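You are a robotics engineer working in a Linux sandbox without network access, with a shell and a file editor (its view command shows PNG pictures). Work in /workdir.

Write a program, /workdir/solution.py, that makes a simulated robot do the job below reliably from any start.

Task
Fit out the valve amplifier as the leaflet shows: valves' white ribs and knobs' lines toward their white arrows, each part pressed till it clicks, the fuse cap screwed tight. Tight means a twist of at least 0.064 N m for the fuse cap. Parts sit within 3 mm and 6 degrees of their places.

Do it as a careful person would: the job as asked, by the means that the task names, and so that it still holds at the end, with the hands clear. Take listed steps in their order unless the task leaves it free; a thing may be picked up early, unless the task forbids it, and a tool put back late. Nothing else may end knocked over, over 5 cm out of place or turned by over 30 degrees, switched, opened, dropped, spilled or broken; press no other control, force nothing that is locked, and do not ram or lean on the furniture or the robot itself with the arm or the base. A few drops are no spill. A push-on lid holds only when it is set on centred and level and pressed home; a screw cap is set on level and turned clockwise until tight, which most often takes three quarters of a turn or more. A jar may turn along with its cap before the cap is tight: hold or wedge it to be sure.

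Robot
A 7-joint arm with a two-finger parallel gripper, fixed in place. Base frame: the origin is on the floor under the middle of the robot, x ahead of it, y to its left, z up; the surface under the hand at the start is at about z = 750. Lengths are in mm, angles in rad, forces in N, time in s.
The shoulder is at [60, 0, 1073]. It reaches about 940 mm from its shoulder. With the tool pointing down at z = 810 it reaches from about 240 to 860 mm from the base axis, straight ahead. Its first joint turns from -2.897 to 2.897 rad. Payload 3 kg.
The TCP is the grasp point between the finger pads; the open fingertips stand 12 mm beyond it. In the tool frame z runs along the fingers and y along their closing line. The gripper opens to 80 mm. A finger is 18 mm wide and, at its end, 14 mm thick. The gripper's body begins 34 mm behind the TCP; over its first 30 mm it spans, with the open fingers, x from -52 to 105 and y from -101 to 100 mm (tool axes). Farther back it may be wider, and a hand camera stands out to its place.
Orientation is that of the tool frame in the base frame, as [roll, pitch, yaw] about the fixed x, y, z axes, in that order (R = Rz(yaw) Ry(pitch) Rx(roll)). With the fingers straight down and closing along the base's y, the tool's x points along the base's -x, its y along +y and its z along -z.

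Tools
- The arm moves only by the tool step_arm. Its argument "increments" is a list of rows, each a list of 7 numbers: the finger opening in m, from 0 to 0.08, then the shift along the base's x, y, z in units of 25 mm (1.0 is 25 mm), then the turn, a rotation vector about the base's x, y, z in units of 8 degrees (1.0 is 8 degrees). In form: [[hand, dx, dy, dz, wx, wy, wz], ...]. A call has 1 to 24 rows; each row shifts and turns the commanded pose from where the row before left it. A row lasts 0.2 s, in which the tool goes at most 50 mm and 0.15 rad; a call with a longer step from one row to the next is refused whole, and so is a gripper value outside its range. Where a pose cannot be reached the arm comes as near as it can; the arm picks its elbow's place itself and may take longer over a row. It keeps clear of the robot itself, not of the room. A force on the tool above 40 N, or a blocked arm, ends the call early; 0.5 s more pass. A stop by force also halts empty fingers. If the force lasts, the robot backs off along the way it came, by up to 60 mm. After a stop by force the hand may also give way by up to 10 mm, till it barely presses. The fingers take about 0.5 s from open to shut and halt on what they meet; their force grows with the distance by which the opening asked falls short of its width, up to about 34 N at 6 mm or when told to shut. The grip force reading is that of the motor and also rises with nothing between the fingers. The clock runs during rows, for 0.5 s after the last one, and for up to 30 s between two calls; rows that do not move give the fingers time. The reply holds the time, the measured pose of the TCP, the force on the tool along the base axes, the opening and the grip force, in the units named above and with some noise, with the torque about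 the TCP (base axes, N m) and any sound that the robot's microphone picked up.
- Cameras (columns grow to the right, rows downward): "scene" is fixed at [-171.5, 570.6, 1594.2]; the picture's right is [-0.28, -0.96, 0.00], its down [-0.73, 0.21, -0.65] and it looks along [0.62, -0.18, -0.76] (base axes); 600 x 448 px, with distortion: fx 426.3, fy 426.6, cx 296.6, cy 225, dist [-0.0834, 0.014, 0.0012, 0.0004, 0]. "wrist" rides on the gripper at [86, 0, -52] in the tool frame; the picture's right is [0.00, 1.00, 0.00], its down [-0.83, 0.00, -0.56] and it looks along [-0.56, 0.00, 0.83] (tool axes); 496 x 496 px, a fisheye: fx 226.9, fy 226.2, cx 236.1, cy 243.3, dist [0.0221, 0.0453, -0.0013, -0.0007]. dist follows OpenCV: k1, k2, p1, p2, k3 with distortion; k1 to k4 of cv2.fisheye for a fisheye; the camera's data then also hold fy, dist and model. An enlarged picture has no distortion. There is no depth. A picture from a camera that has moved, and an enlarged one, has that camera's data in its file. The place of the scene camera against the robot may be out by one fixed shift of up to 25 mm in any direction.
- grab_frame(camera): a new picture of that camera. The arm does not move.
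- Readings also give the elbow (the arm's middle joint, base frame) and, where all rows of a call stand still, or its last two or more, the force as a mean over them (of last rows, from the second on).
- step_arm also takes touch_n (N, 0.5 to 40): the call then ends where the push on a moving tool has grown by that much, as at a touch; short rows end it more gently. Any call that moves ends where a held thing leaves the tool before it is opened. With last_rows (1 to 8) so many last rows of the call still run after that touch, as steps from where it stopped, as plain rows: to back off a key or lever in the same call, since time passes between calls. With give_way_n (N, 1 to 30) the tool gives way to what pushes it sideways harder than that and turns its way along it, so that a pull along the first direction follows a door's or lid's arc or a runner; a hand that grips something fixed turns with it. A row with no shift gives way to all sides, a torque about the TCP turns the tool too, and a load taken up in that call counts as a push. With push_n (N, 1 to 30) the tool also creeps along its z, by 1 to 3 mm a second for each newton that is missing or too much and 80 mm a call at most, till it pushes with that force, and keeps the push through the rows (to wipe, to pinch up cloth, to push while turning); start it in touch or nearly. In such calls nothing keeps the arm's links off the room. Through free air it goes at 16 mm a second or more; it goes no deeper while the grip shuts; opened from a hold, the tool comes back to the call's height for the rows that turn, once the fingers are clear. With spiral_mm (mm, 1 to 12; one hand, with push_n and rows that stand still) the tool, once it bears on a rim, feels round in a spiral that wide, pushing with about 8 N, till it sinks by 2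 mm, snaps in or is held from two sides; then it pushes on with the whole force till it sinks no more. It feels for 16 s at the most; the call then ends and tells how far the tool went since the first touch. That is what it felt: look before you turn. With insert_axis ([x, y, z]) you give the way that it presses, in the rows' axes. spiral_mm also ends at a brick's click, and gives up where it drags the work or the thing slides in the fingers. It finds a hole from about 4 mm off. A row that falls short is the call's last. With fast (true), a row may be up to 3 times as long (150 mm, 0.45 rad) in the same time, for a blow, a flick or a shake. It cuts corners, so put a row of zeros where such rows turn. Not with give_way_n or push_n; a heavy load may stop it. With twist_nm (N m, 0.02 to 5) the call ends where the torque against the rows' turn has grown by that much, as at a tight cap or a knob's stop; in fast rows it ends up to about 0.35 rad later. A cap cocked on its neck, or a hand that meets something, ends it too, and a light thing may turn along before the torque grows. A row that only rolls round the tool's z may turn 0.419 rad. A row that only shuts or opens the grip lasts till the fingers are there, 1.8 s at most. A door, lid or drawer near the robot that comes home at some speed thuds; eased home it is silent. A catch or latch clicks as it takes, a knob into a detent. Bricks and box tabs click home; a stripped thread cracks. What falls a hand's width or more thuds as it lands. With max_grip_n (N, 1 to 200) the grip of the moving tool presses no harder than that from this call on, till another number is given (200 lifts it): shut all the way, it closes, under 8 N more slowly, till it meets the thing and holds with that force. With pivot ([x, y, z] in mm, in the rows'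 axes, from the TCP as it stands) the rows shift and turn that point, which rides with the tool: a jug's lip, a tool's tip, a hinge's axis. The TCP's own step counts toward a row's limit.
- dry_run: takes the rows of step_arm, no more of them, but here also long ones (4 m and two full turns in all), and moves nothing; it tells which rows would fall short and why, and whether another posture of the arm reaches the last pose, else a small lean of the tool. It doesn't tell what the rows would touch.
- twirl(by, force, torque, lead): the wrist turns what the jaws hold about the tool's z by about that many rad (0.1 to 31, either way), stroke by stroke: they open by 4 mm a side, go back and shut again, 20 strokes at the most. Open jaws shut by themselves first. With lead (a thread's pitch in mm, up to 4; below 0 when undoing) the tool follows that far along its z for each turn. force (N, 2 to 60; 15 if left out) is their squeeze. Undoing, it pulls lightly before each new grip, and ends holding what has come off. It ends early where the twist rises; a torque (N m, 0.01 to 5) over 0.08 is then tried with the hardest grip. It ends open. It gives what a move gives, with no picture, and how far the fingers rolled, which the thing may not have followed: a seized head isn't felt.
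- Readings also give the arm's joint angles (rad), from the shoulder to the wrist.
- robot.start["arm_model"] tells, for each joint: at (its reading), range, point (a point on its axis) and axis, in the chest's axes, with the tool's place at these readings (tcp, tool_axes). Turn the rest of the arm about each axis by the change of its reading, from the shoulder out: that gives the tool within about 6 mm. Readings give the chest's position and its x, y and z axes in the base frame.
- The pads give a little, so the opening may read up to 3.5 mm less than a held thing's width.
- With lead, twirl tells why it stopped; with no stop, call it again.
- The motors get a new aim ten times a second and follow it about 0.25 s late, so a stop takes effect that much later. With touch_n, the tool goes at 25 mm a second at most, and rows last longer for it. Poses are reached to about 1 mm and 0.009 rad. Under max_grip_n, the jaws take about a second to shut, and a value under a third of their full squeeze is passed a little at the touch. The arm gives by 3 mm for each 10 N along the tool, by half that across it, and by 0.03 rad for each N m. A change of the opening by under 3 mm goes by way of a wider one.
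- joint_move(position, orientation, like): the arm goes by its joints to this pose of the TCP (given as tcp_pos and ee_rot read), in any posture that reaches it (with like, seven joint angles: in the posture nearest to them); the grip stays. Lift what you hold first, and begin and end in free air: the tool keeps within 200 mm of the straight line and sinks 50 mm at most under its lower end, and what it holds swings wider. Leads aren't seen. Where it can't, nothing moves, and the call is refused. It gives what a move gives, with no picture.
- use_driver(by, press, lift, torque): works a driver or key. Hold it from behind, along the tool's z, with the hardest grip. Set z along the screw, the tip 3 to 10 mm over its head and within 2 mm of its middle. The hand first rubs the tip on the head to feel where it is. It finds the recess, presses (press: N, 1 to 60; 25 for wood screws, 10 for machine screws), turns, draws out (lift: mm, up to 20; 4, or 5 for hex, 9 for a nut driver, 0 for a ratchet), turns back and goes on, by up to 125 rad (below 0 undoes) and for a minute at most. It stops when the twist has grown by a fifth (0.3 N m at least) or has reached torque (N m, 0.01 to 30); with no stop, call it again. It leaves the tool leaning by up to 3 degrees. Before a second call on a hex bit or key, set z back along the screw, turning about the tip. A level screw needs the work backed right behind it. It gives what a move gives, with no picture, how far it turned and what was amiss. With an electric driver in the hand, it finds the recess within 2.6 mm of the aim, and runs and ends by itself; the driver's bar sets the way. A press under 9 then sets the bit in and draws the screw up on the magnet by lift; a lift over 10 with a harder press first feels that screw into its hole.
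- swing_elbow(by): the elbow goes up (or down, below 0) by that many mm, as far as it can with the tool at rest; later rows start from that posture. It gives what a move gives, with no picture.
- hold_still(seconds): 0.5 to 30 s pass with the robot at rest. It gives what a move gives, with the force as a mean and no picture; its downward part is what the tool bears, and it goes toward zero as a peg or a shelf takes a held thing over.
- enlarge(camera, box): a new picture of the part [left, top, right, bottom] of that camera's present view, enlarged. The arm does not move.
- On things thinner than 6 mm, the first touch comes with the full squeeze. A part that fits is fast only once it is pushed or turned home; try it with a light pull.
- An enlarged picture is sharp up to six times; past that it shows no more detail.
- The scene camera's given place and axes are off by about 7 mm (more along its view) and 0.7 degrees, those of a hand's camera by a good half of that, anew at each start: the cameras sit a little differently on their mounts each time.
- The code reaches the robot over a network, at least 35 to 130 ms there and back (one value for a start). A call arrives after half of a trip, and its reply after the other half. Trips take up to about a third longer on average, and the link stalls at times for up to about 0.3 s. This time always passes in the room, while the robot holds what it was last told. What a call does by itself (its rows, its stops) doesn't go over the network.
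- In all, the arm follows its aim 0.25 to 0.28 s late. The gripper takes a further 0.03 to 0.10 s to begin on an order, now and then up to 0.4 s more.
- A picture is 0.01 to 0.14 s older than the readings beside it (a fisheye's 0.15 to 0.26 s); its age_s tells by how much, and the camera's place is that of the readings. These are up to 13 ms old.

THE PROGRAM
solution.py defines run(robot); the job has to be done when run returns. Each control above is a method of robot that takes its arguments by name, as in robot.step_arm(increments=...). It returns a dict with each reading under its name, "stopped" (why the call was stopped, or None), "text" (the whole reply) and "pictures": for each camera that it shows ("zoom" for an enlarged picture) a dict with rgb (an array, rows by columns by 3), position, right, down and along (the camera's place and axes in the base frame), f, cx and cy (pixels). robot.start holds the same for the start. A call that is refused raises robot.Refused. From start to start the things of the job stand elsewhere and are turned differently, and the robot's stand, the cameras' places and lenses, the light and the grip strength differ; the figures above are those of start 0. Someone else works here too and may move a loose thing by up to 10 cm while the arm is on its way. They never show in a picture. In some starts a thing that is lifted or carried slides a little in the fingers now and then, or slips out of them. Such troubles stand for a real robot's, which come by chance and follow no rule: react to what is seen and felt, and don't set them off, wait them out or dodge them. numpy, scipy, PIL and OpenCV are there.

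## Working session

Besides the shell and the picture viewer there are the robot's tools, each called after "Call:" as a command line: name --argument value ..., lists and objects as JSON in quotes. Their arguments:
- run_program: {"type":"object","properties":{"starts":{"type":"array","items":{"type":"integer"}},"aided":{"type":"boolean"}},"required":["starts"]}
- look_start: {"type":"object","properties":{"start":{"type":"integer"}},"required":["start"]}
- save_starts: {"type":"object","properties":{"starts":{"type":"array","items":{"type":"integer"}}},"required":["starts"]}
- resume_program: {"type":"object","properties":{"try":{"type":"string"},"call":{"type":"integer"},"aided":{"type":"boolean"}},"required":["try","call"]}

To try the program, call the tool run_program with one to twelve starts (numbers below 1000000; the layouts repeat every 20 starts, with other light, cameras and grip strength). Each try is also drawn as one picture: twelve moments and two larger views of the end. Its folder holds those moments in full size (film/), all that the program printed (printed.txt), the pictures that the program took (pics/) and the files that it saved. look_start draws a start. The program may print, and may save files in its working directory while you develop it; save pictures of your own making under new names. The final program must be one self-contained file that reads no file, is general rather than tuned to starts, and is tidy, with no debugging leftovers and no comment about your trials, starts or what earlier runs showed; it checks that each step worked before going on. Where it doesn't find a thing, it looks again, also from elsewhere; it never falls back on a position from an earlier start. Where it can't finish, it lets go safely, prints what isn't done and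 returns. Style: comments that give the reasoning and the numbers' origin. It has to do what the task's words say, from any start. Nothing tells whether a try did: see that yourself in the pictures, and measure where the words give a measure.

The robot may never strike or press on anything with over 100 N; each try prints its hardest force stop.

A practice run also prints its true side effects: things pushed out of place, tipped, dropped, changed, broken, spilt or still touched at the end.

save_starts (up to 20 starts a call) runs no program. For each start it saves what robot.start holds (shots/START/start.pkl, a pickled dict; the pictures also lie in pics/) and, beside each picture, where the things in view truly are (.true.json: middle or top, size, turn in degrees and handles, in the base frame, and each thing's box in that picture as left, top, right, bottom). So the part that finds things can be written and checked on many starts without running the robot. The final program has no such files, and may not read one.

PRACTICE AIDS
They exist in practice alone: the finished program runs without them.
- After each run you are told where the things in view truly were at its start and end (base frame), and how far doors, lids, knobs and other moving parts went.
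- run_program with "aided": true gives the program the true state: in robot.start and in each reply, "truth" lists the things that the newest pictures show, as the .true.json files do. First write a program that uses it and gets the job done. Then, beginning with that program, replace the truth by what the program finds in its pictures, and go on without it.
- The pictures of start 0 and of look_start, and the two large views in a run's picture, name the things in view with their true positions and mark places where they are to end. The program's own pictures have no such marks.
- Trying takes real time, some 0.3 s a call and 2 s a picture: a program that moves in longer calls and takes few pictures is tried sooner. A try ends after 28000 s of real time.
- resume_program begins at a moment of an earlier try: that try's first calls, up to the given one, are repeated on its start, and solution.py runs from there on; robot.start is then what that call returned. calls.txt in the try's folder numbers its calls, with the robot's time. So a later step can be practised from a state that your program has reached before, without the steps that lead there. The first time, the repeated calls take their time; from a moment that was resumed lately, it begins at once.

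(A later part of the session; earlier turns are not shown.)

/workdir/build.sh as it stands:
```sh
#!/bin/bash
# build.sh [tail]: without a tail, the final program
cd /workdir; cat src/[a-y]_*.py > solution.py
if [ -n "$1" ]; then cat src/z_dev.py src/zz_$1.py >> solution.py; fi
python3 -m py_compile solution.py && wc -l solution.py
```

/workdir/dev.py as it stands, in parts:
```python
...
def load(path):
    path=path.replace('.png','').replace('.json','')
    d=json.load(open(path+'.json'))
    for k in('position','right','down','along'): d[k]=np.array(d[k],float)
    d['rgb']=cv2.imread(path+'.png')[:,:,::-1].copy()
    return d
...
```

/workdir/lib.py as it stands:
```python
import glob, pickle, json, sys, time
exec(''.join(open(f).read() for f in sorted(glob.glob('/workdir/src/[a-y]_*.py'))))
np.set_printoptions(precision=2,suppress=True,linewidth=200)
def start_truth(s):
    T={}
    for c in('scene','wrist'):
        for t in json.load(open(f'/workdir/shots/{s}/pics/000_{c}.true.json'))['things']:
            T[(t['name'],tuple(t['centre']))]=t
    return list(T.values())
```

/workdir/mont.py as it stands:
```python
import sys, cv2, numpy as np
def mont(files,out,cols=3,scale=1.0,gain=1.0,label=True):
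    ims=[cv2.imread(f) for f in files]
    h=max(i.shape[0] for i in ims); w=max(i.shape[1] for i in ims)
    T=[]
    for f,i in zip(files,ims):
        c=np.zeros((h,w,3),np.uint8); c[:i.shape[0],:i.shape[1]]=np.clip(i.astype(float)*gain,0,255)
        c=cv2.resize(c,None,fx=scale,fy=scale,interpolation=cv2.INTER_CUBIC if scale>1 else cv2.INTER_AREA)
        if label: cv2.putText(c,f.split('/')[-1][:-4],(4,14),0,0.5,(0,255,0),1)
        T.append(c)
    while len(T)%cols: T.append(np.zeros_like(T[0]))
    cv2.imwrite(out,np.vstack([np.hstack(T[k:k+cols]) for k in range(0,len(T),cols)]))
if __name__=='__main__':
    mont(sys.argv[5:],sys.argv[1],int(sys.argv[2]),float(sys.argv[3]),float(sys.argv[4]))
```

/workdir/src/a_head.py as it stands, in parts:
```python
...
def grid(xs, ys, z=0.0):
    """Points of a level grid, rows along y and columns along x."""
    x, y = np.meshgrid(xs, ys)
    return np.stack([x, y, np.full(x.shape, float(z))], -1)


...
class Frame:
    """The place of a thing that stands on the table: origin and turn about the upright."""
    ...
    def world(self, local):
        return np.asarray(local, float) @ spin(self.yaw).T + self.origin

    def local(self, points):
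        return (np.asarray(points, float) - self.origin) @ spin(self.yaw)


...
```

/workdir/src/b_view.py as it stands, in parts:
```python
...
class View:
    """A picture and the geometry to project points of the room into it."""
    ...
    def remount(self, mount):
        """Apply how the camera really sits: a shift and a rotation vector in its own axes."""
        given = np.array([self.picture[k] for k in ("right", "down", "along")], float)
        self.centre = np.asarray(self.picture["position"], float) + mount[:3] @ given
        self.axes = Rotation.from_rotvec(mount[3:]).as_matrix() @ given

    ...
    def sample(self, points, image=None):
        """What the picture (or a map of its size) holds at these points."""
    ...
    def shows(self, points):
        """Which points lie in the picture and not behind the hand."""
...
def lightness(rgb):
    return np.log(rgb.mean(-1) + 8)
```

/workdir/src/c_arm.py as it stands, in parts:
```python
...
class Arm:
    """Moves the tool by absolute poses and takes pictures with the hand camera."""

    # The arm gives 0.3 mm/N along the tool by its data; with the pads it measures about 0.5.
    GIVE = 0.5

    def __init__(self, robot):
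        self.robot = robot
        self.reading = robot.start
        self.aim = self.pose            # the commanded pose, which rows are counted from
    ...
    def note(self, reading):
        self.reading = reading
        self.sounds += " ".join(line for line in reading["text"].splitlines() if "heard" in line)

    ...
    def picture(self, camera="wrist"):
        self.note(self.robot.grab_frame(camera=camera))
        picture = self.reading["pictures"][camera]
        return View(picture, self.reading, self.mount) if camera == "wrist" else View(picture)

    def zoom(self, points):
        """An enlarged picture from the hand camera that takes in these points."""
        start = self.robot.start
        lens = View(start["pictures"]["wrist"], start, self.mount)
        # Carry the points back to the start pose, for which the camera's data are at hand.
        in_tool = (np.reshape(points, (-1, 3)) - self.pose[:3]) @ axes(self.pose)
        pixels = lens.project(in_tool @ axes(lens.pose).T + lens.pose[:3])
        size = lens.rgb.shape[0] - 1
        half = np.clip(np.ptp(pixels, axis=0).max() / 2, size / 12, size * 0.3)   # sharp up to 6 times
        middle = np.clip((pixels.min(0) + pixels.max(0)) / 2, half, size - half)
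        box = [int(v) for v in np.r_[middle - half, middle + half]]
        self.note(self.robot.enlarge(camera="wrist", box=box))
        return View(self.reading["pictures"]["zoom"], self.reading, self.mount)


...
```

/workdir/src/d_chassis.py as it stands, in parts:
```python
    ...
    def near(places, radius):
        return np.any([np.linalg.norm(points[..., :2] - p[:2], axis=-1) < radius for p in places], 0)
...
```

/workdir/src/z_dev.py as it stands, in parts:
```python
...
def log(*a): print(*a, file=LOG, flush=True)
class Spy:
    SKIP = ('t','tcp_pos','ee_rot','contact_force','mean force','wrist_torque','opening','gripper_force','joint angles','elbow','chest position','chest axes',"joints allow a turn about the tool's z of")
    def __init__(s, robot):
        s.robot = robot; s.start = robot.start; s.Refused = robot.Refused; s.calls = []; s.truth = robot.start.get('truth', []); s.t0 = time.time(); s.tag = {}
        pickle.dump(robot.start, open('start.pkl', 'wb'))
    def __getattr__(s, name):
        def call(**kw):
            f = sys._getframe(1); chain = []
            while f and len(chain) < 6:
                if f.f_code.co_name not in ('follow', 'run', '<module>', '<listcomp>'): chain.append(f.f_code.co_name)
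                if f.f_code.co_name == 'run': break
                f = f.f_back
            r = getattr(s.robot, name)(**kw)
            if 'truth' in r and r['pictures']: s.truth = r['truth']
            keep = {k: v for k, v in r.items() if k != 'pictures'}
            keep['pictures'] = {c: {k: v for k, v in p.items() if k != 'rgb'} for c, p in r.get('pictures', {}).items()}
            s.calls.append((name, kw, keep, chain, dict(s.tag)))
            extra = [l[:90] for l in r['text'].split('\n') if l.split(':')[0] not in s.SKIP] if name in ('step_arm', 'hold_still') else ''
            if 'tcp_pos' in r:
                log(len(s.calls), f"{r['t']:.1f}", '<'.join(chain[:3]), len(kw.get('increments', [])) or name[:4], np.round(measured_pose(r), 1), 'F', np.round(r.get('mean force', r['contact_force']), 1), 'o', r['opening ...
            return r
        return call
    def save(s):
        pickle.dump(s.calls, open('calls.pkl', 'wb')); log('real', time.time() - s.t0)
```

Call:
run_program --starts '[27]' --aided true

```text
start 27: the program crashed; ended at 4 s after 2 calls; force stops 0; side effects: none; picture: runs/018_start27/film.png
truly, at the start (base frame, mm): amplifier chassis middle [579.0, 395.0, 805.0], turned -42.0 degrees; fuse middle [333.0, 440.0, 772.0], turned -45.0 degrees; rectifier valve middle [783.0, 136.0, 807.0], turned -20.0 degrees; output valve middle [737.0, 181.0, 801.0], turned -65.0 degrees; output valve middle [828.0, 90.0, 801.0], turned -10.0 degrees; preamp valve middle [737.0, 91.0, 790.0], turned -75.0 degrees; preamp valve middle [692.0, 45.0, 790.0], turned -30.0 degrees; valve shield middle [692.0, 136.0, 809.0], turned -45.0 degrees; capacitor middle [647.0, 91.0, 798.0], turned -45.0 degrees; valve shield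 middle [783.0, 45.0, 809.0], turned -45.0 degrees; capacitor middle [737.0, 0.0, 798.0], turned -45.0 degrees; pointer knob middle [279.0, 565.0, 766.0], turned -15.0 degrees; pointer knob middle [310.0, 534.0, 766.0], turned -70.0 degrees; pointer knob middle [342.0, 502.0, 766.0], turned -35.0 degrees; pointer knob middle [373.0, 471.0, 766.0], turned -90.0 degrees; lamp jewel middle [252.0, 522.0, 766.0], turned -45.0 degrees
truly, at the end (base frame, mm): amplifier chassis middle [579.0, 395.0, 805.0], turned -42.0 degrees; fuse middle [333.0, 440.0, 772.0], turned -45.0 degrees; rectifier valve middle [783.0, 136.0, 807.0], turned -20.0 degrees; output valve middle [737.0, 181.0, 801.0], turned -65.0 degrees; output valve middle [828.0, 90.0, 801.0], turned -10.0 degrees; preamp valve middle [737.0, 91.0, 790.0], turned -75.0 degrees; preamp valve middle [692.0, 45.0, 790.0], turned -30.0 degrees; valve shield middle [692.0, 136.0, 809.0], turned -45.0 degrees; capacitor middle [647.0, 91.0, 798.0], turned -45.0 degrees; valve shield middle [783.0, 45.0, 809.0], turned -45.0 degrees; capacitor middle [737.0, 0.0, 798.0], turned -45.0 degrees; pointer knob middle [279.0, 565.0, 766.0], turned -15.0 degrees; pointer knob middle [310.0, 534.0, 766.0], turned -70.0 degrees; pointer knob middle [342.0, 502.0, 766.0], turned -35.0 degrees; pointer knob middle [373.0, 471.0, 766.0], turned -90.0 degrees; lamp jewel middle [252.0, 522.0, 766.0], turned -45.0 degrees
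Traceback (most recent call last):
  File "solution.py", line 505, in run
    spy.tag = dict(what='overview'); v = arm.picture()
                                         ~~~~~~~~~~~^^
  File "solution.py", line 298, in picture
    return View(picture, self.reading, self.mount) if camera == "wrist" else View(picture)
           ~~~~^^^^^^^^^^^^^^^^^^^^^^^^^^^^^^^^^^^
  File "solution.py", line 152, in __init__
    self.pose = None if reading is None else measured_pose(reading)
                                             ~~~~~~~~~~~~~^^^^^^^^^
  File "solution.py", line 142, in measured_pose
    turn = Rotation.from_euler("xyz", reading["ee_rot"]).as_matrix()
                                      ~~~~~~~^^^^^^^^^^
KeyError: 'ee_rot'
```

```bash
cd /workdir; d=$(ls -d runs/*_start27); cat $d/x.txt | cut -c1-200; ls $d/pics | tr '\n' ' '; python3 mont.py /tmp/m.png 4 0.75 1.3 $(ls $d/pics/*.png | tail -n +3)
```

```text
1 3.9 move 12 [ 532.3  333.2 1079.1   49.8   -0.1    0.1] F [ 0.2  0.2 -0.2] o 79.9 
real 7.6554930210113525
000_scene.json 000_scene.png 000_wrist.json 000_wrist.png 002_wrist.json 002_wrist.png 
```

View /tmp/m.png

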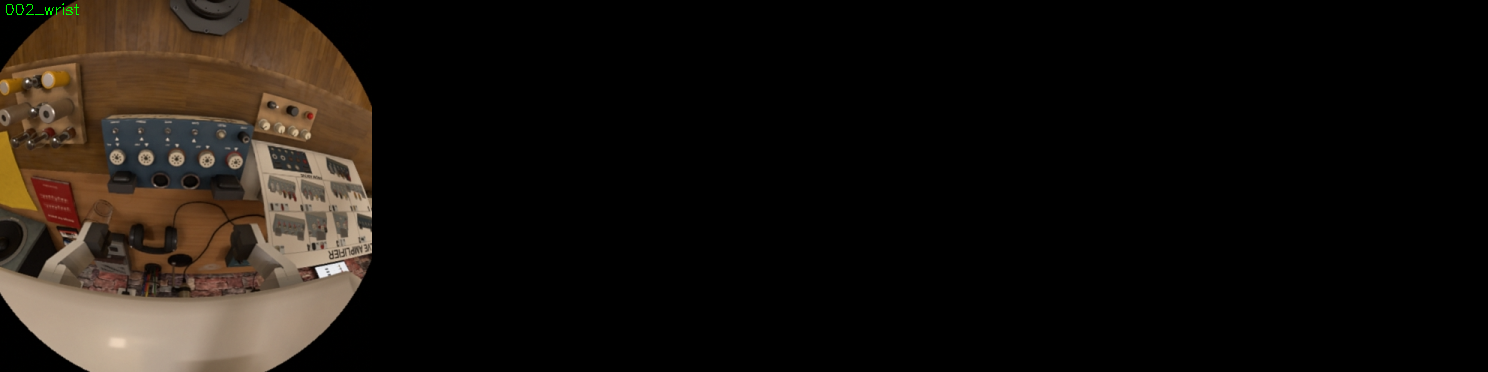

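```bash
cd /workdir && python3 - <<'EOF'
p='src/c_arm.py'; s=open(p).read()
s=s.replace("""        self.note(self.robot.grab_frame(camera=camera))
        picture = self.reading["pictures"][camera]
""","""        picture = self.robot.grab_frame(camera=camera)["pictures"][camera]
""")
s=s.replace("""        self.note(self.robot.enlarge(camera="wrist", box=box))
        return View(self.reading["pictures"]["zoom"], self.reading, self.mount)
""","""        return View(self.robot.enlarge(camera="wrist", box=box)["pictures"]["zoom"], self.reading, self.mount)
""")
open(p,'w').write(s)
import pickle
c=pickle.load(open('runs/018_start27/calls.pkl','rb')); print({k:(v if k!='truth' else len(v)) for k,v in c[1][2].items()}); print([ (k,list(v)) for k,v in c[1][2]['pictures']['wrist'].items() if k in('right','position')])
EOF
./build.sh survey
```

```text
{'stopped': None, 'text': 'taken', 'taken': '', 'truth': 16, 'pictures': {'wrist': {'position': array([ 476.3,  267.5, 1130.8]), 'right': array([-0.7626,  0.6468,  0.0011]), 'down': array([0.5356, 0.6306, 0.5618]), 'along': array([ 0.3627,  0.4289, -0.8273]), 'f': 226.9, 'cx': 236.1, 'cy': 243.3, 'fy': 226.2, 'dist': array([ 0.0221,  0.0453, -0.0013, -0.0007]), 'model': 'fisheye', 'age_s': 0.173}}}
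[('position', [np.float64(476.3), np.float64(267.5), np.float64(1130.8)]), ('right', [np.float64(-0.7626), np.float64(0.6468), np.float64(0.0011)])]
520 solution.py
```

Call:
run_program --starts '[27]' --aided true

```text
start 27: the program ran to its end; ended at 29 s after 19 calls; force stops 0; side effects: none; picture: runs/019_start27/film.png
truly, at the start (base frame, mm): amplifier chassis middle [579.0, 395.0, 805.0], turned -42.0 degrees; fuse middle [333.0, 440.0, 772.0], turned -45.0 degrees; rectifier valve middle [783.0, 136.0, 807.0], turned -20.0 degrees; output valve middle [737.0, 181.0, 801.0], turned -65.0 degrees; output valve middle [828.0, 90.0, 801.0], turned -10.0 degrees; preamp valve middle [737.0, 91.0, 790.0], turned -75.0 degrees; preamp valve middle [692.0, 45.0, 790.0], turned -30.0 degrees; valve shield middle [692.0, 136.0, 809.0], turned -45.0 degrees; capacitor middle [647.0, 91.0, 798.0], turned -45.0 degrees; valve shield middle [783.0, 45.0, 809.0], turned -45.0 degrees; capacitor middle [737.0, 0.0, 798.0], turned -45.0 degrees; pointer knob middle [279.0, 565.0, 766.0], turned -15.0 degrees; pointer knob middle [310.0, 534.0, 766.0], turned -70.0 degrees; pointer knob middle [342.0, 502.0, 766.0], turned -35.0 degrees; pointer knob middle [373.0, 471.0, 766.0], turned -90.0 degrees; lamp jewel middle [252.0, 522.0, 766.0], turned -45.0 degrees
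truly, at the end (base frame, mm): amplifier chassis middle [579.0, 395.0, 805.0], turned -42.0 degrees; fuse middle [333.0, 440.0, 772.0], turned -45.0 degrees; rectifier valve middle [783.0, 136.0, 807.0], turned -20.0 degrees; output valve middle [737.0, 181.0, 801.0], turned -65.0 degrees; output valve middle [828.0, 90.0, 801.0], turned -10.0 degrees; valve shield middle [692.0, 136.0, 809.0], turned -45.0 degrees; capacitor middle [647.0, 91.0, 798.0], turned -45.0 degrees; pointer knob middle [279.0, 565.0, 766.0], turned -15.0 degrees; pointer knob middle [310.0, 534.0, 766.0], turned -70.0 degrees; pointer knob middle [342.0, 502.0, 766.0], turned -35.0 degrees; pointer knob middle [373.0, 471.0, 766.0], turned -90.0 degrees; lamp jewel middle [252.0, 522.0, 766.0], turned -45.0 degrees; fuse cap middle [292.0, 481.0, 767.0], turned -45.0 degrees; knob board middle [308.0, 500.0, 759.0], turned -45.0 degrees; leaflet middle [337.0, 705.0, 883.0], turned -45.0 degrees
```

```bash
cd /workdir; d=$(ls -d runs/*_start27|tail -1); cat $d/x.txt | cut -c1-200; ls $d/pics | tr '\n' ' '; python3 mont.py /tmp/m.png 4 0.75 1.3 $(ls $d/pics/*.png | tail -n +4)
```

```text
1 3.8 move 12 [ 532.2  333.  1079.6   50.1   -0.3   -0.1] F [ 0.2  0.2 -0.3] o 79.9 
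sockets 0.4729173481464386 0.7284267544746399 Frame(origin=array([578.67, 384.84, 750.  ]), yaw=np.float64(-42.0))
3 7.2 move 5 [ 554.1  357.9 1021.4   48.    -0.2    0. ] F [ 0.2  0.2 -0.4] o 79.9 
5 10.5 move 12 [590.4 364.9 958.6 122.8  -0.1  -0.1] F [-0.1  0.  -0.2] o 79.9 
7 14.0 move 13 [544.1 334.2 930.3  57.8  15.1   0.2] F [-0.2  0.1 -0. ] o 79.9 
9 16.7 move 9 [615.3 417.4 974.7  38.  -15.    0.1] F [ 0.  -0.2  0.4] o 79.9 
11 20.2 move 13 [557.3 397.2 958.2 -27.1   0.2   0.1] F [-0.3  0.2 -0.1] o 79.9 
cal [40, 40, 40, 40, 40] Frame(origin=array([579.17, 395.26, 749.79]), yaw=np.float64(-42.43914136346095)) [ 3.7   4.21 -2.43] [ 0.05 -0.26  0.27] 0.06621318448173115
13 24.2 move 15 [ 814.9  177.8 1026.1   47.7   -0.     0.2] F [-0.1 -0.4 -0.2] o 79.9 
16 28.8 move 18 [ 294.2  509.9 1026.6   48.1   -0.     0.1] F [-0.1 -0.3 -0.1] o 79.9 
real 52.54221868515015
000_scene.json 000_scene.png 000_wrist.json 000_wrist.png 002_wrist.json 002_wrist.png 005_zoom.json 005_zoom.png 007_zoom.json 007_zoom.png 010_zoom.json 010_zoom.png 012_zoom.json 012_zoom.png 015_zoom.json 015_zoom.png 017_wrist.json 017_wrist.png 018_zoom.json 018_zoom.png 021_wrist.json 021_wrist.png 022_zoom.json 022_zoom.png 023_zoom.json 023_zoom.png 
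```

View /tmp/m.png

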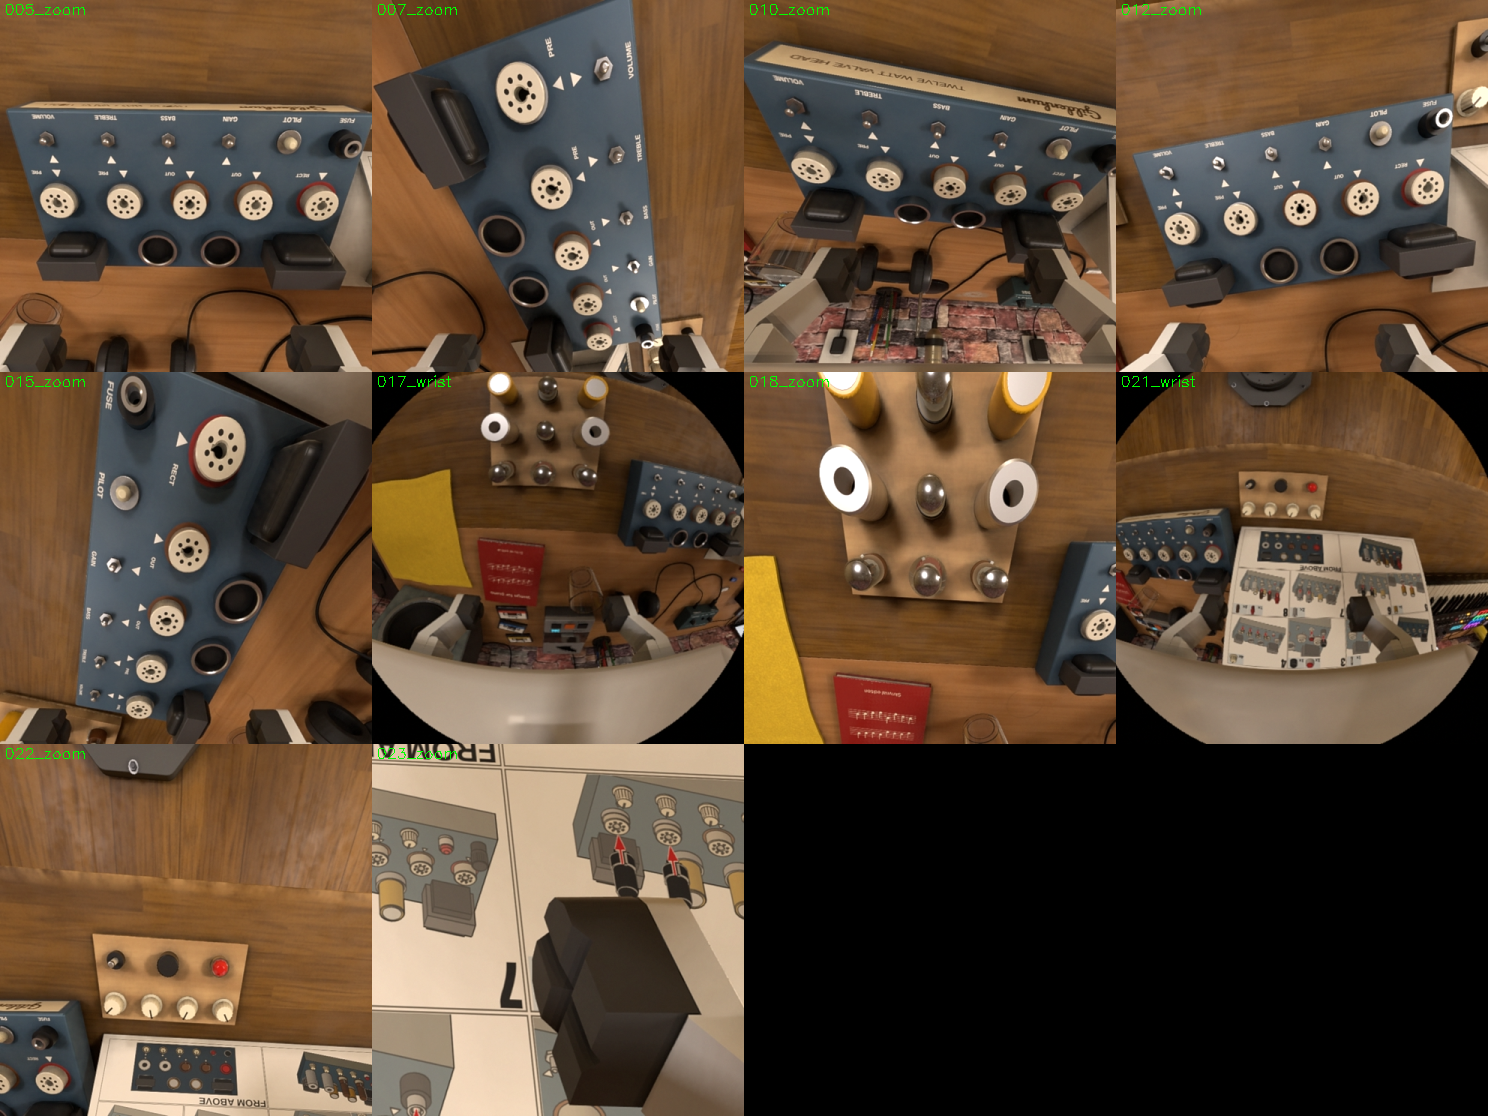

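```bash
cd /workdir && ls runs/011_start1/pics/*zoom.png runs/009_start1/pics/*zoom.png runs/008_start1/pics/*zoom.png | wc -l; python3 mont.py /tmp/m.png 6 0.53 1.3 $(ls runs/011_start1/pics/*zoom.png | head -12) $(ls runs/010_start1/pics/*zoom.png | head -12)
```

```text
30
```

View /tmp/m.png

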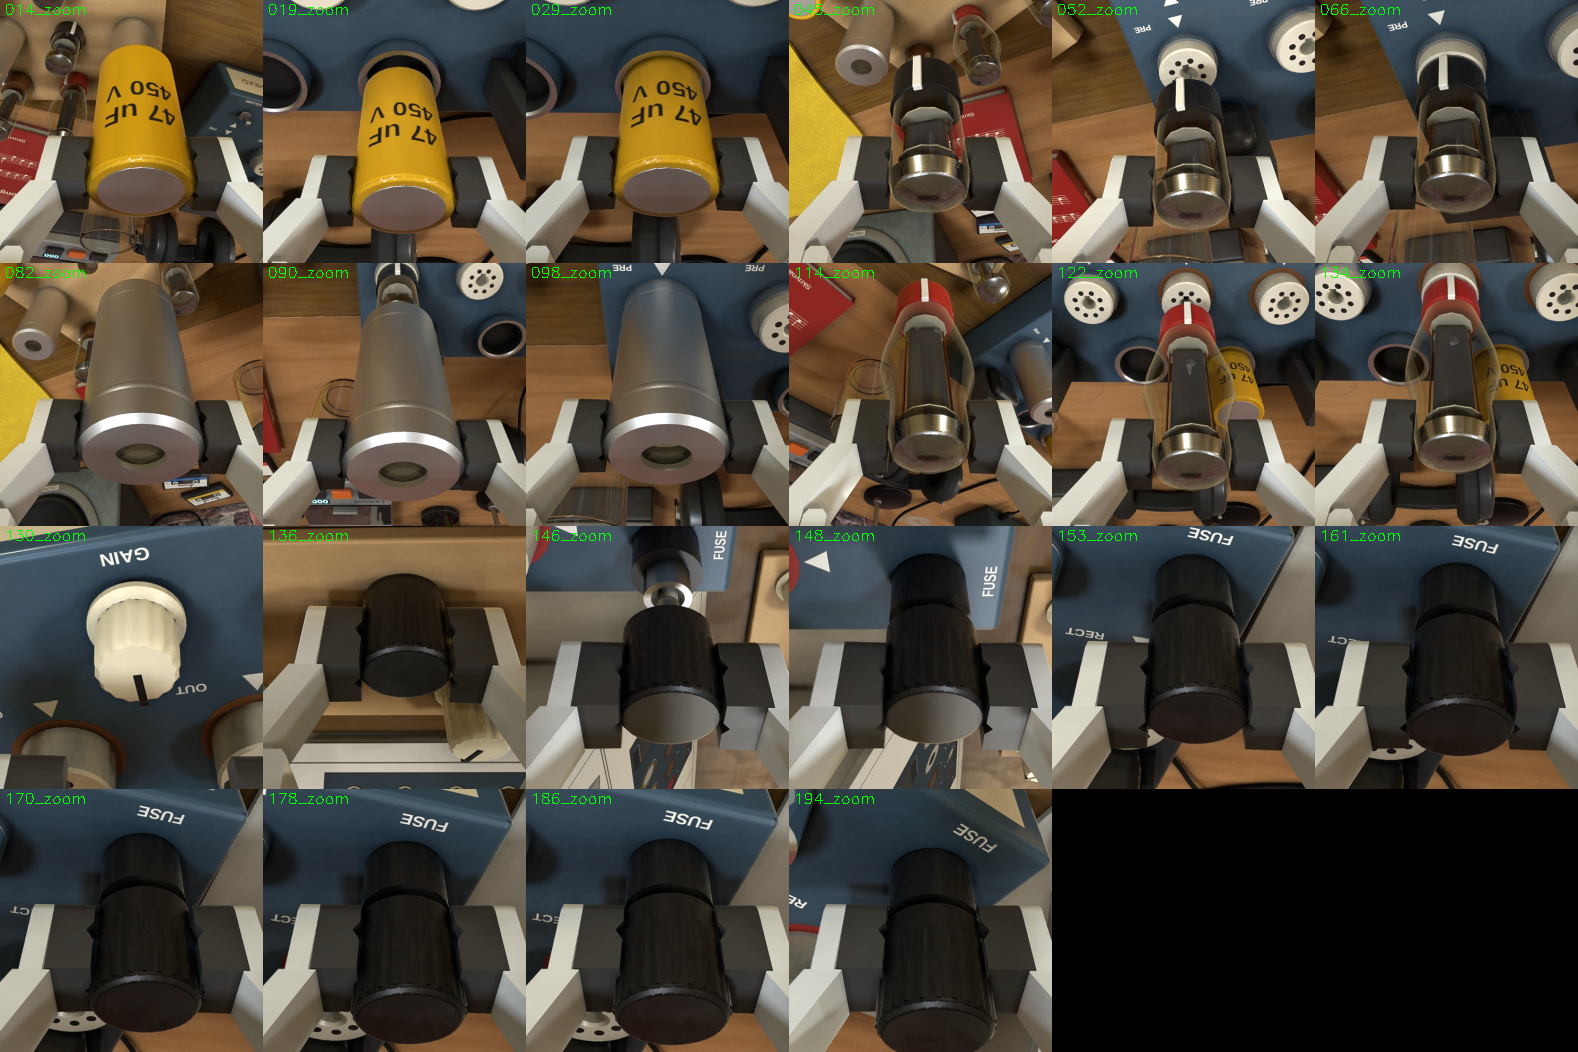

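```bash
cd /workdir && cat >> lib.py <<'EOF'
import os
def load_run(d):
    """start reading, list of (call no, View, truth, tag, chain)"""
    st=pickle.load(open(d+'/start.pkl','rb')); calls=pickle.load(open(d+'/calls.pkl','rb'))
    files=[f for f in sorted(glob.glob(d+'/pics/*.png'),key=lambda f:int(os.path.basename(f).split('_')[0])) if not os.path.basename(f).startswith('000_')]
    out=[]; last=st; k=0
    for n,(name,kw,r,chain,tag) in enumerate(calls,1):
        if 'tcp_pos' in r: last=r
        for cam,p in r['pictures'].items():
            p=dict(p,rgb=cv2.imread(files[k])[:,:,::-1].copy()); k+=1
            out.append(dict(n=n,view=View(p,last if cam!='scene' else None),truth=r.get('truth',[]),tag=tag,chain=chain,file=files[k-1],cam=cam))
    return st,out
EOF
python3 - <<'EOF'
from lib import *
st,V=load_run('runs/019_start27')
seen=set()
for v in V:
    for t in v['truth']:
        if t['name'] not in seen: seen.add(t['name']); print({k:x for k,x in t.items() if k!='box'})
EOF
```

```text
{'name': 'amplifier chassis', 'centre': [579.0, 395.0, 805.0], 'size': [320.0, 170.0, 110.0], 'yaw': -42.0, 'tilt': 0, 'foot_top_z': [750.0, 860.0]}
{'name': 'fuse', 'centre': [333.0, 440.0, 772.0], 'size': [6.0, 6.0, 32.0], 'yaw': -45.0, 'tilt': 0, 'foot_top_z': [756.0, 788.0]}
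{'name': 'rectifier valve', 'centre': [783.0, 136.0, 807.0], 'size': [38.0, 38.0, 102.0], 'yaw': -20.0, 'tilt': 0, 'foot_top_z': [756.0, 858.0]}
{'name': 'output valve', 'centre': [737.0, 181.0, 801.0], 'size': [30.0, 31.0, 90.0], 'yaw': -65.0, 'tilt': 0, 'foot_top_z': [756.0, 846.0]}
{'name': 'preamp valve', 'centre': [737.0, 91.0, 790.0], 'size': [30.0, 31.0, 69.0], 'yaw': -75.0, 'tilt': 0, 'foot_top_z': [756.0, 825.0]}
{'name': 'valve shield', 'centre': [692.0, 136.0, 809.0], 'size': [39.0, 39.0, 78.0], 'yaw': -45.0, 'tilt': 0, 'foot_top_z': [770.0, 848.0]}
{'name': 'capacitor', 'centre': [647.0, 91.0, 798.0], 'size': [34.0, 34.0, 57.0], 'yaw': -45.0, 'tilt': 0, 'foot_top_z': [770.0, 827.0]}
{'name': 'pointer knob', 'centre': [279.0, 565.0, 766.0], 'size': [24.0, 24.0, 20.0], 'yaw': -15.0, 'tilt': 0, 'foot_top_z': [756.0, 775.0]}
{'name': 'lamp jewel', 'centre': [252.0, 522.0, 766.0], 'size': [19.0, 19.0, 20.0], 'yaw': -45.0, 'tilt': 0, 'foot_top_z': [756.0, 776.0]}
{'name': 'fuse cap', 'centre': [292.0, 481.0, 767.0], 'size': [23.0, 23.0, 22.0], 'yaw': -45.0, 'tilt': 0, 'foot_top_z': [756.0, 778.0]}
```

```bash
cd /workdir && python3 - <<'EOF'
from lib import *
st,V=load_run('runs/019_start27')
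for v in V: print(v['n'],v['cam'],v['tag'],len(v['truth']),sorted(set(t['name'] for t in v['truth']))[:4])
for s in range(20):
    print(s,[(t['centre'],t['size'],t['yaw'],t['foot_top_z']) for t in start_truth(s) if t['name']=='leaflet'],end=';')
EOF
grep -l leaflet runs/*/pics/*.json | head -3; ls runs/019_start27
```

```text
2 wrist {'what': 'overview'} 16 ['amplifier chassis', 'capacitor', 'fuse', 'lamp jewel']
4 zoom {'what': 'calib'} 16 ['amplifier chassis', 'capacitor', 'fuse', 'lamp jewel']
6 zoom {'what': 'calib'} 16 ['amplifier chassis', 'capacitor', 'fuse', 'lamp jewel']
8 zoom {'what': 'calib'} 16 ['amplifier chassis', 'capacitor', 'fuse', 'lamp jewel']
10 zoom {'what': 'calib'} 16 ['amplifier chassis', 'capacitor', 'fuse', 'lamp jewel']
12 zoom {'what': 'calib'} 16 ['amplifier chassis', 'capacitor', 'fuse', 'lamp jewel']
14 wrist {'what': 'tray_wide'} 16 ['amplifier chassis', 'capacitor', 'fuse cap', 'lamp jewel']
15 zoom {'what': 'tray'} 16 ['amplifier chassis', 'capacitor', 'fuse cap', 'lamp jewel']
17 wrist {'what': 'board_wide'} 16 ['amplifier chassis', 'capacitor', 'fuse', 'lamp jewel']
18 zoom {'what': 'board'} 16 ['amplifier chassis', 'capacitor', 'fuse', 'lamp jewel']
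19 zoom {'what': 'leaflet'} 16 ['amplifier chassis', 'capacitor', 'fuse', 'lamp jewel']
0 [];1 [];2 [];3 [];4 [];5 [];6 [];7 [];8 [];9 [];10 [];11 [];12 [];13 [];14 [];15 [];16 [];17 [];18 [];19 [];calls.pkl
calls.txt
film
film.png
pics
printed.txt
solution.py
start.pkl
x.txt
```

```bash
cd /workdir && cat > t3.py <<'EOF'
from lib import *
st,V=load_run('runs/019_start27')
m=np.r_[3.7,4.21,-2.43,np.radians([0.05,-0.26,0.27])]
F=Frame(np.array([337,705,750.]),-45)
ims=[]
for v in [V[0]['view'],V[8]['view'],View(st['pictures']['wrist'],st)]:
    v.remount(m)
    # rectify onto the face plane
    lean=np.radians(25); a=np.arange(-260,260,1.); b=np.arange(340,-40,-1.)
    A,B=np.meshgrid(a,b); P=F.world(np.stack([A,-62+B*np.sin(lean),B*np.cos(lean)],-1))
    im=np.clip(v.sample(P)*1.3,0,255).astype(np.uint8); im[~v.shows(P)]//=2
    cv2.rectangle(im,(260-216,340),(260+216,340-295),(0,255,0),1); ims.append(im)
cv2.imwrite('/tmp/m.png',np.hstack(ims)[:,:,::-1])
EOF
python3 t3.py
```

```text
(no output)
```

View /tmp/m.png

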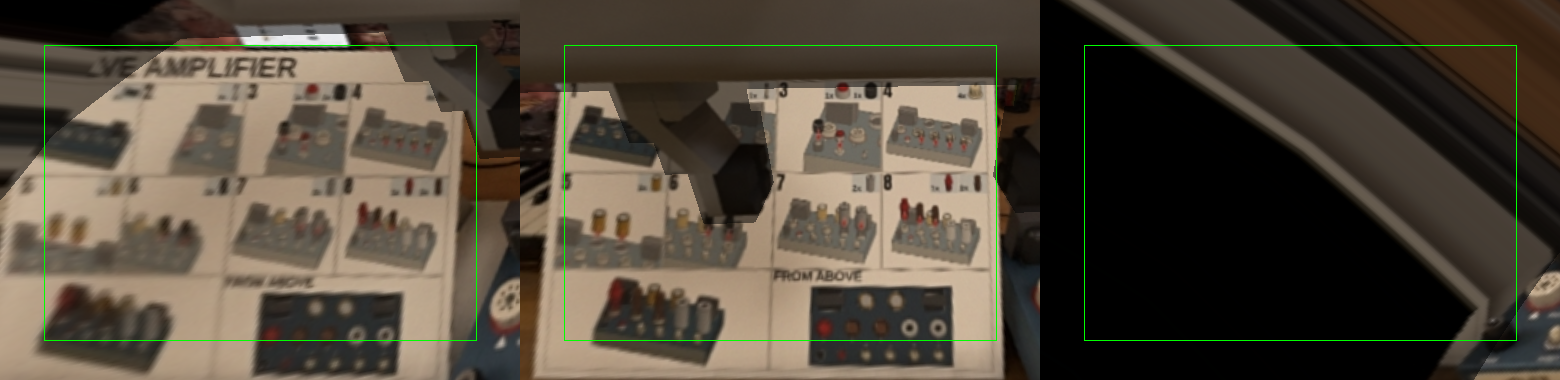

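```bash
cd /workdir && cat > t3.py <<'EOF'
from lib import *
from scipy.optimize import minimize
st,V=load_run('runs/019_start27')
m=np.r_[3.7,4.21,-2.43,np.radians([0.05,-0.26,0.27])]
vs=[V[0]['view'],V[8]['view'],V[6]['view']]
for v in vs: v.remount(m)
def pts(x,a,b):
    F=Frame(np.array([337,705,750.]),x[2]); lean=np.radians(x[1]); A,B=np.meshgrid(a,b)
    return F.world(np.stack([A,x[0]+B*np.sin(lean),B*np.cos(lean)],-1))
def cost(x):
    P=pts(x,np.arange(-150,190,3.),np.arange(20,260,3.)); ok=vs[0].shows(P)&vs[1].shows(P)
    a,b=[ndimage.gaussian_filter(lightness(v.sample(P)),1.5) for v in vs[:2]]
    return -np.corrcoef(a[ok],b[ok])[0,1]
best=min(((cost((y,l,-45)),y,l) for y in range(-140,-50,6) for l in range(15,50,3))); print(best)
r=minimize(cost,[best[1],best[2],-45],method='Nelder-Mead'); print(r.x,r.fun)
ims=[]
for v in vs[:2]+[View(st['pictures']['scene'])]:
    P=pts(r.x,np.arange(-260,260,1.),np.arange(360,-40,-1.))
    im=np.clip(v.sample(P)*1.3,0,255).astype(np.uint8); im[~v.shows(P)]//=2
    cv2.rectangle(im,(260-216,360),(260+216,360-320),(0,255,0),1); ims.append(im)
cv2.imwrite('/tmp/m.png',np.hstack(ims)[:,:,::-1])
EOF
python3 t3.py
```

```text
(np.float64(-0.9641198133687654), -98, 30)
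[-99.29  30.17 -45.15] -0.96608836973422
```

View /tmp/m.png

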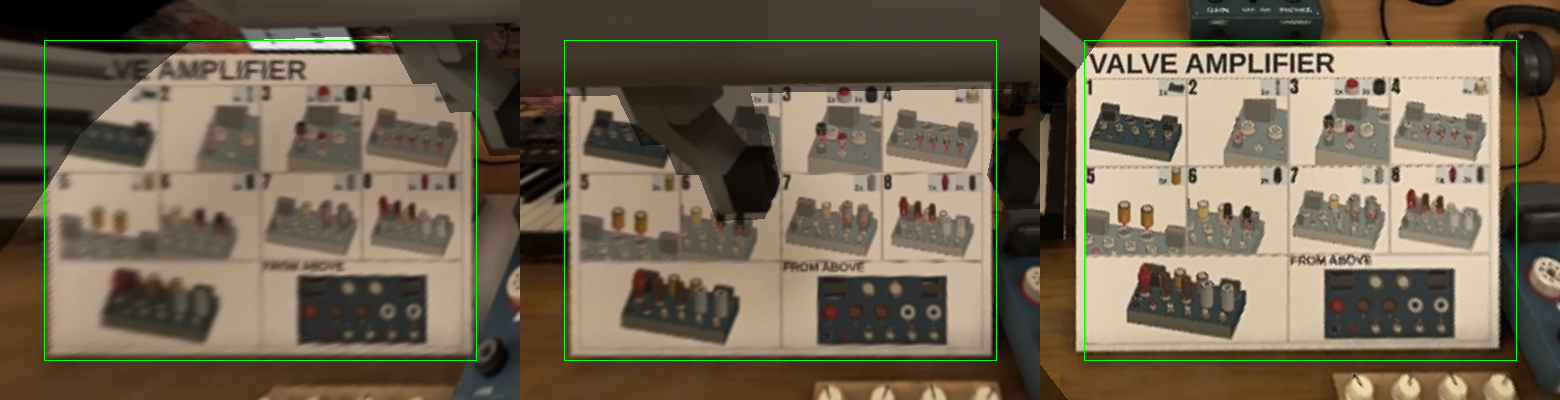

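```bash
cd /workdir/src && cat > e_leaflet.py <<'EOF'


# ---------------------------------------------------------------- the leaflet

# An A3 sheet on a stand, measured in pictures: it leans back by 30 degrees. It is by far the
# tallest thing near the work, so the hand has to know where it stands. Its frame lies on the
# table under the middle of its lower edge.
SHEET_HALF_WIDTH, SHEET_LOW, SHEET_HIGH, SHEET_LEAN = 211.0, 4.0, 308.0, np.radians(30.0)


def on_sheet(across, up):
    across, up = np.broadcast_arrays(across, up)
    return np.stack([across, up * np.sin(SHEET_LEAN), up * np.cos(SHEET_LEAN)], -1).reshape(-1, 3)


def sheet_border(inset):
    across, up = np.linspace(-190, 190, 16), np.linspace(25, 285, 14)
    side = SHEET_HALF_WIDTH - inset
    return np.vstack([on_sheet(across, SHEET_LOW + inset), on_sheet(across, SHEET_HIGH - inset),
                      on_sheet(side, up), on_sheet(-side, up)])


def climb(score, start, steps, halvings):
    """Hill climbing on a shrinking grid; score rates rows of candidates."""
    best, steps = np.array(start, float), np.array(steps, float)
    moves = np.array(list(product((0, -1, 1), repeat=len(best))))
    for _ in range(40):
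        values = score(best + moves * steps)
        pick = values.argmax()
        best = best + moves[pick] * steps
        if pick == 0:
            steps, halvings = steps / 2, halvings - 1
        if halvings < 0:
            break
    return best, float(values[pick])


def find_leaflet(views, chassis, near=None):
    """Score (0 to 1) and frame of the sheet, by its white margin against the darker room."""
    # Wood has little blue, so paper stands out most in that channel.
    maps = [np.log(cv2.GaussianBlur(view.rgb[..., 2], (0, 0), 0.8) + 8) for view in views]

    def score(places, inset):
        turn = np.radians(places[:, 2:3])

        def place(local):
            x, y, z = local.T
            return np.stack([places[:, :1] + x * np.cos(turn) - y * np.sin(turn),
                             places[:, 1:2] + x * np.sin(turn) + y * np.cos(turn),
                             chassis.origin[2] + z + 0 * turn], -1)

        inner, outer = place(sheet_border(inset)), place(sheet_border(-inset))
        total = 0.0
        for view, blue in zip(views, maps):
            paper = np.clip(view.sample(inner, blue) - np.percentile(blue, 95) + 1.0, 0, 0.5) / 0.5
            step = np.clip(view.sample(inner, blue) - view.sample(outer, blue), -0.3, 0.9) / 0.9
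            total = total + (paper * step * view.shows(outer)).mean(1)
        return total / len(views)

    if near is None:
        spots = chassis.world(grid(np.arange(-700, 701, 20), np.arange(-220, 241, 20))).reshape(-1, 3)
        places = np.array([[x, y, chassis.yaw + turn] for x, y, _ in spots for turn in range(-32, 33, 8)])
        places = places[np.argsort(-score(places, 16.0))[:5]]
    else:
        places = [[*near.origin[:2], near.yaw]]
    fits = []
    for place in places:
        for inset in (12.0, 6.0, 3.0):
            place, value = climb(lambda rows: score(rows, inset), place, [inset, inset, inset / 4], 2)
        fits.append((value, Frame(np.r_[place[:2], chassis.origin[2]], place[2])))
    return max(fits, key=lambda fit: fit[0])
EOF
cd /workdir && cat > t4.py <<'EOF'
from lib import *
st,V=load_run('runs/019_start27')
m=np.r_[3.7,4.21,-2.43,np.radians([0.05,-0.26,0.27])]
ch=Frame(np.array([579.17,395.26,749.8]),-42.44)
for v in V: v['view'].remount(m)
print('true',Frame(np.array([337,705,750.]),-45).world([0,-99.3,0]))
t=time.time(); s,f=find_leaflet([V[0]['view']],ch); print(s,f,time.time()-t)
print(find_leaflet([V[8]['view']],ch,f),find_leaflet([V[0]['view'],V[8]['view']],ch,f),sep='\n')
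ims=[]
for s in range(20):
    d=pickle.load(open(f'shots/{s}/start.pkl','rb'))
    c=[t for t in start_truth(s) if 'chassis' in t['name']][0]; ch=Frame(np.array([*c['centre'][:2],750.]),c['yaw'])
    v=View(d['pictures']['scene']); sc,f=find_leaflet([v],ch); print(s,round(sc,2),ch.local(f.world([211,0,0])),round(f.yaw-ch.yaw,1))
EOF
python3 t4.py
```

```text
true [266.78 634.78 750.  ]
0.49049943685531616 Frame(origin=array([266.73, 634.92, 749.8 ]), yaw=np.float64(-45.065)) 1.3386549949645996
(0.637408435344696, Frame(origin=array([266.73, 636.42, 749.8 ]), yaw=np.float64(-45.065)))
(0.5637596845626831, Frame(origin=array([266.73, 634.92, 749.8 ]), yaw=np.float64(-45.065)))
0 0.67 [-156.82  -75.42    0.  ] 0.8
1 0.9 [-165.63  -99.78    0.  ] 0.8
2 0.85 [-178.6   -47.03    0.  ] 10.6
3 0.66 [-211.11  -14.59    0.  ] 3.9
4 0.73 [-176.81  -16.01    0.  ] -0.5
5 0.49 [-177.29   -7.47    0.  ] -5.0
6 0.53 [-172.72   17.31    0.  ] -3.1
7 0.66 [-186.47  -57.7     0.  ] -3.4
8 0.96 [-173.1   -33.51    0.  ] -0.6
9 0.5 [-173.86   -8.46    0.  ] 5.9
10 0.66 [-138.25  -68.65    0.  ] -0.4
11 0.68 [-204.61  -29.83    0.  ] 4.1
12 0.9 [-183.19    4.28    0.  ] -5.6
13 0.92 [-159.74  -30.69    0.  ] 0.6
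14 0.45 [-179.53    3.42    0.  ] -2.6
15 0.45 [-214.19   37.06    0.  ] -3.7
16 0.56 [-152.93   -4.88    0.  ] -2.8
17 0.92 [-201.23  -64.31    0.  ] 2.8
18 0.72 [-180.    -72.13    0.  ] 4.1
19 0.85 [-180.11  -25.96    0.  ] -0.5
```

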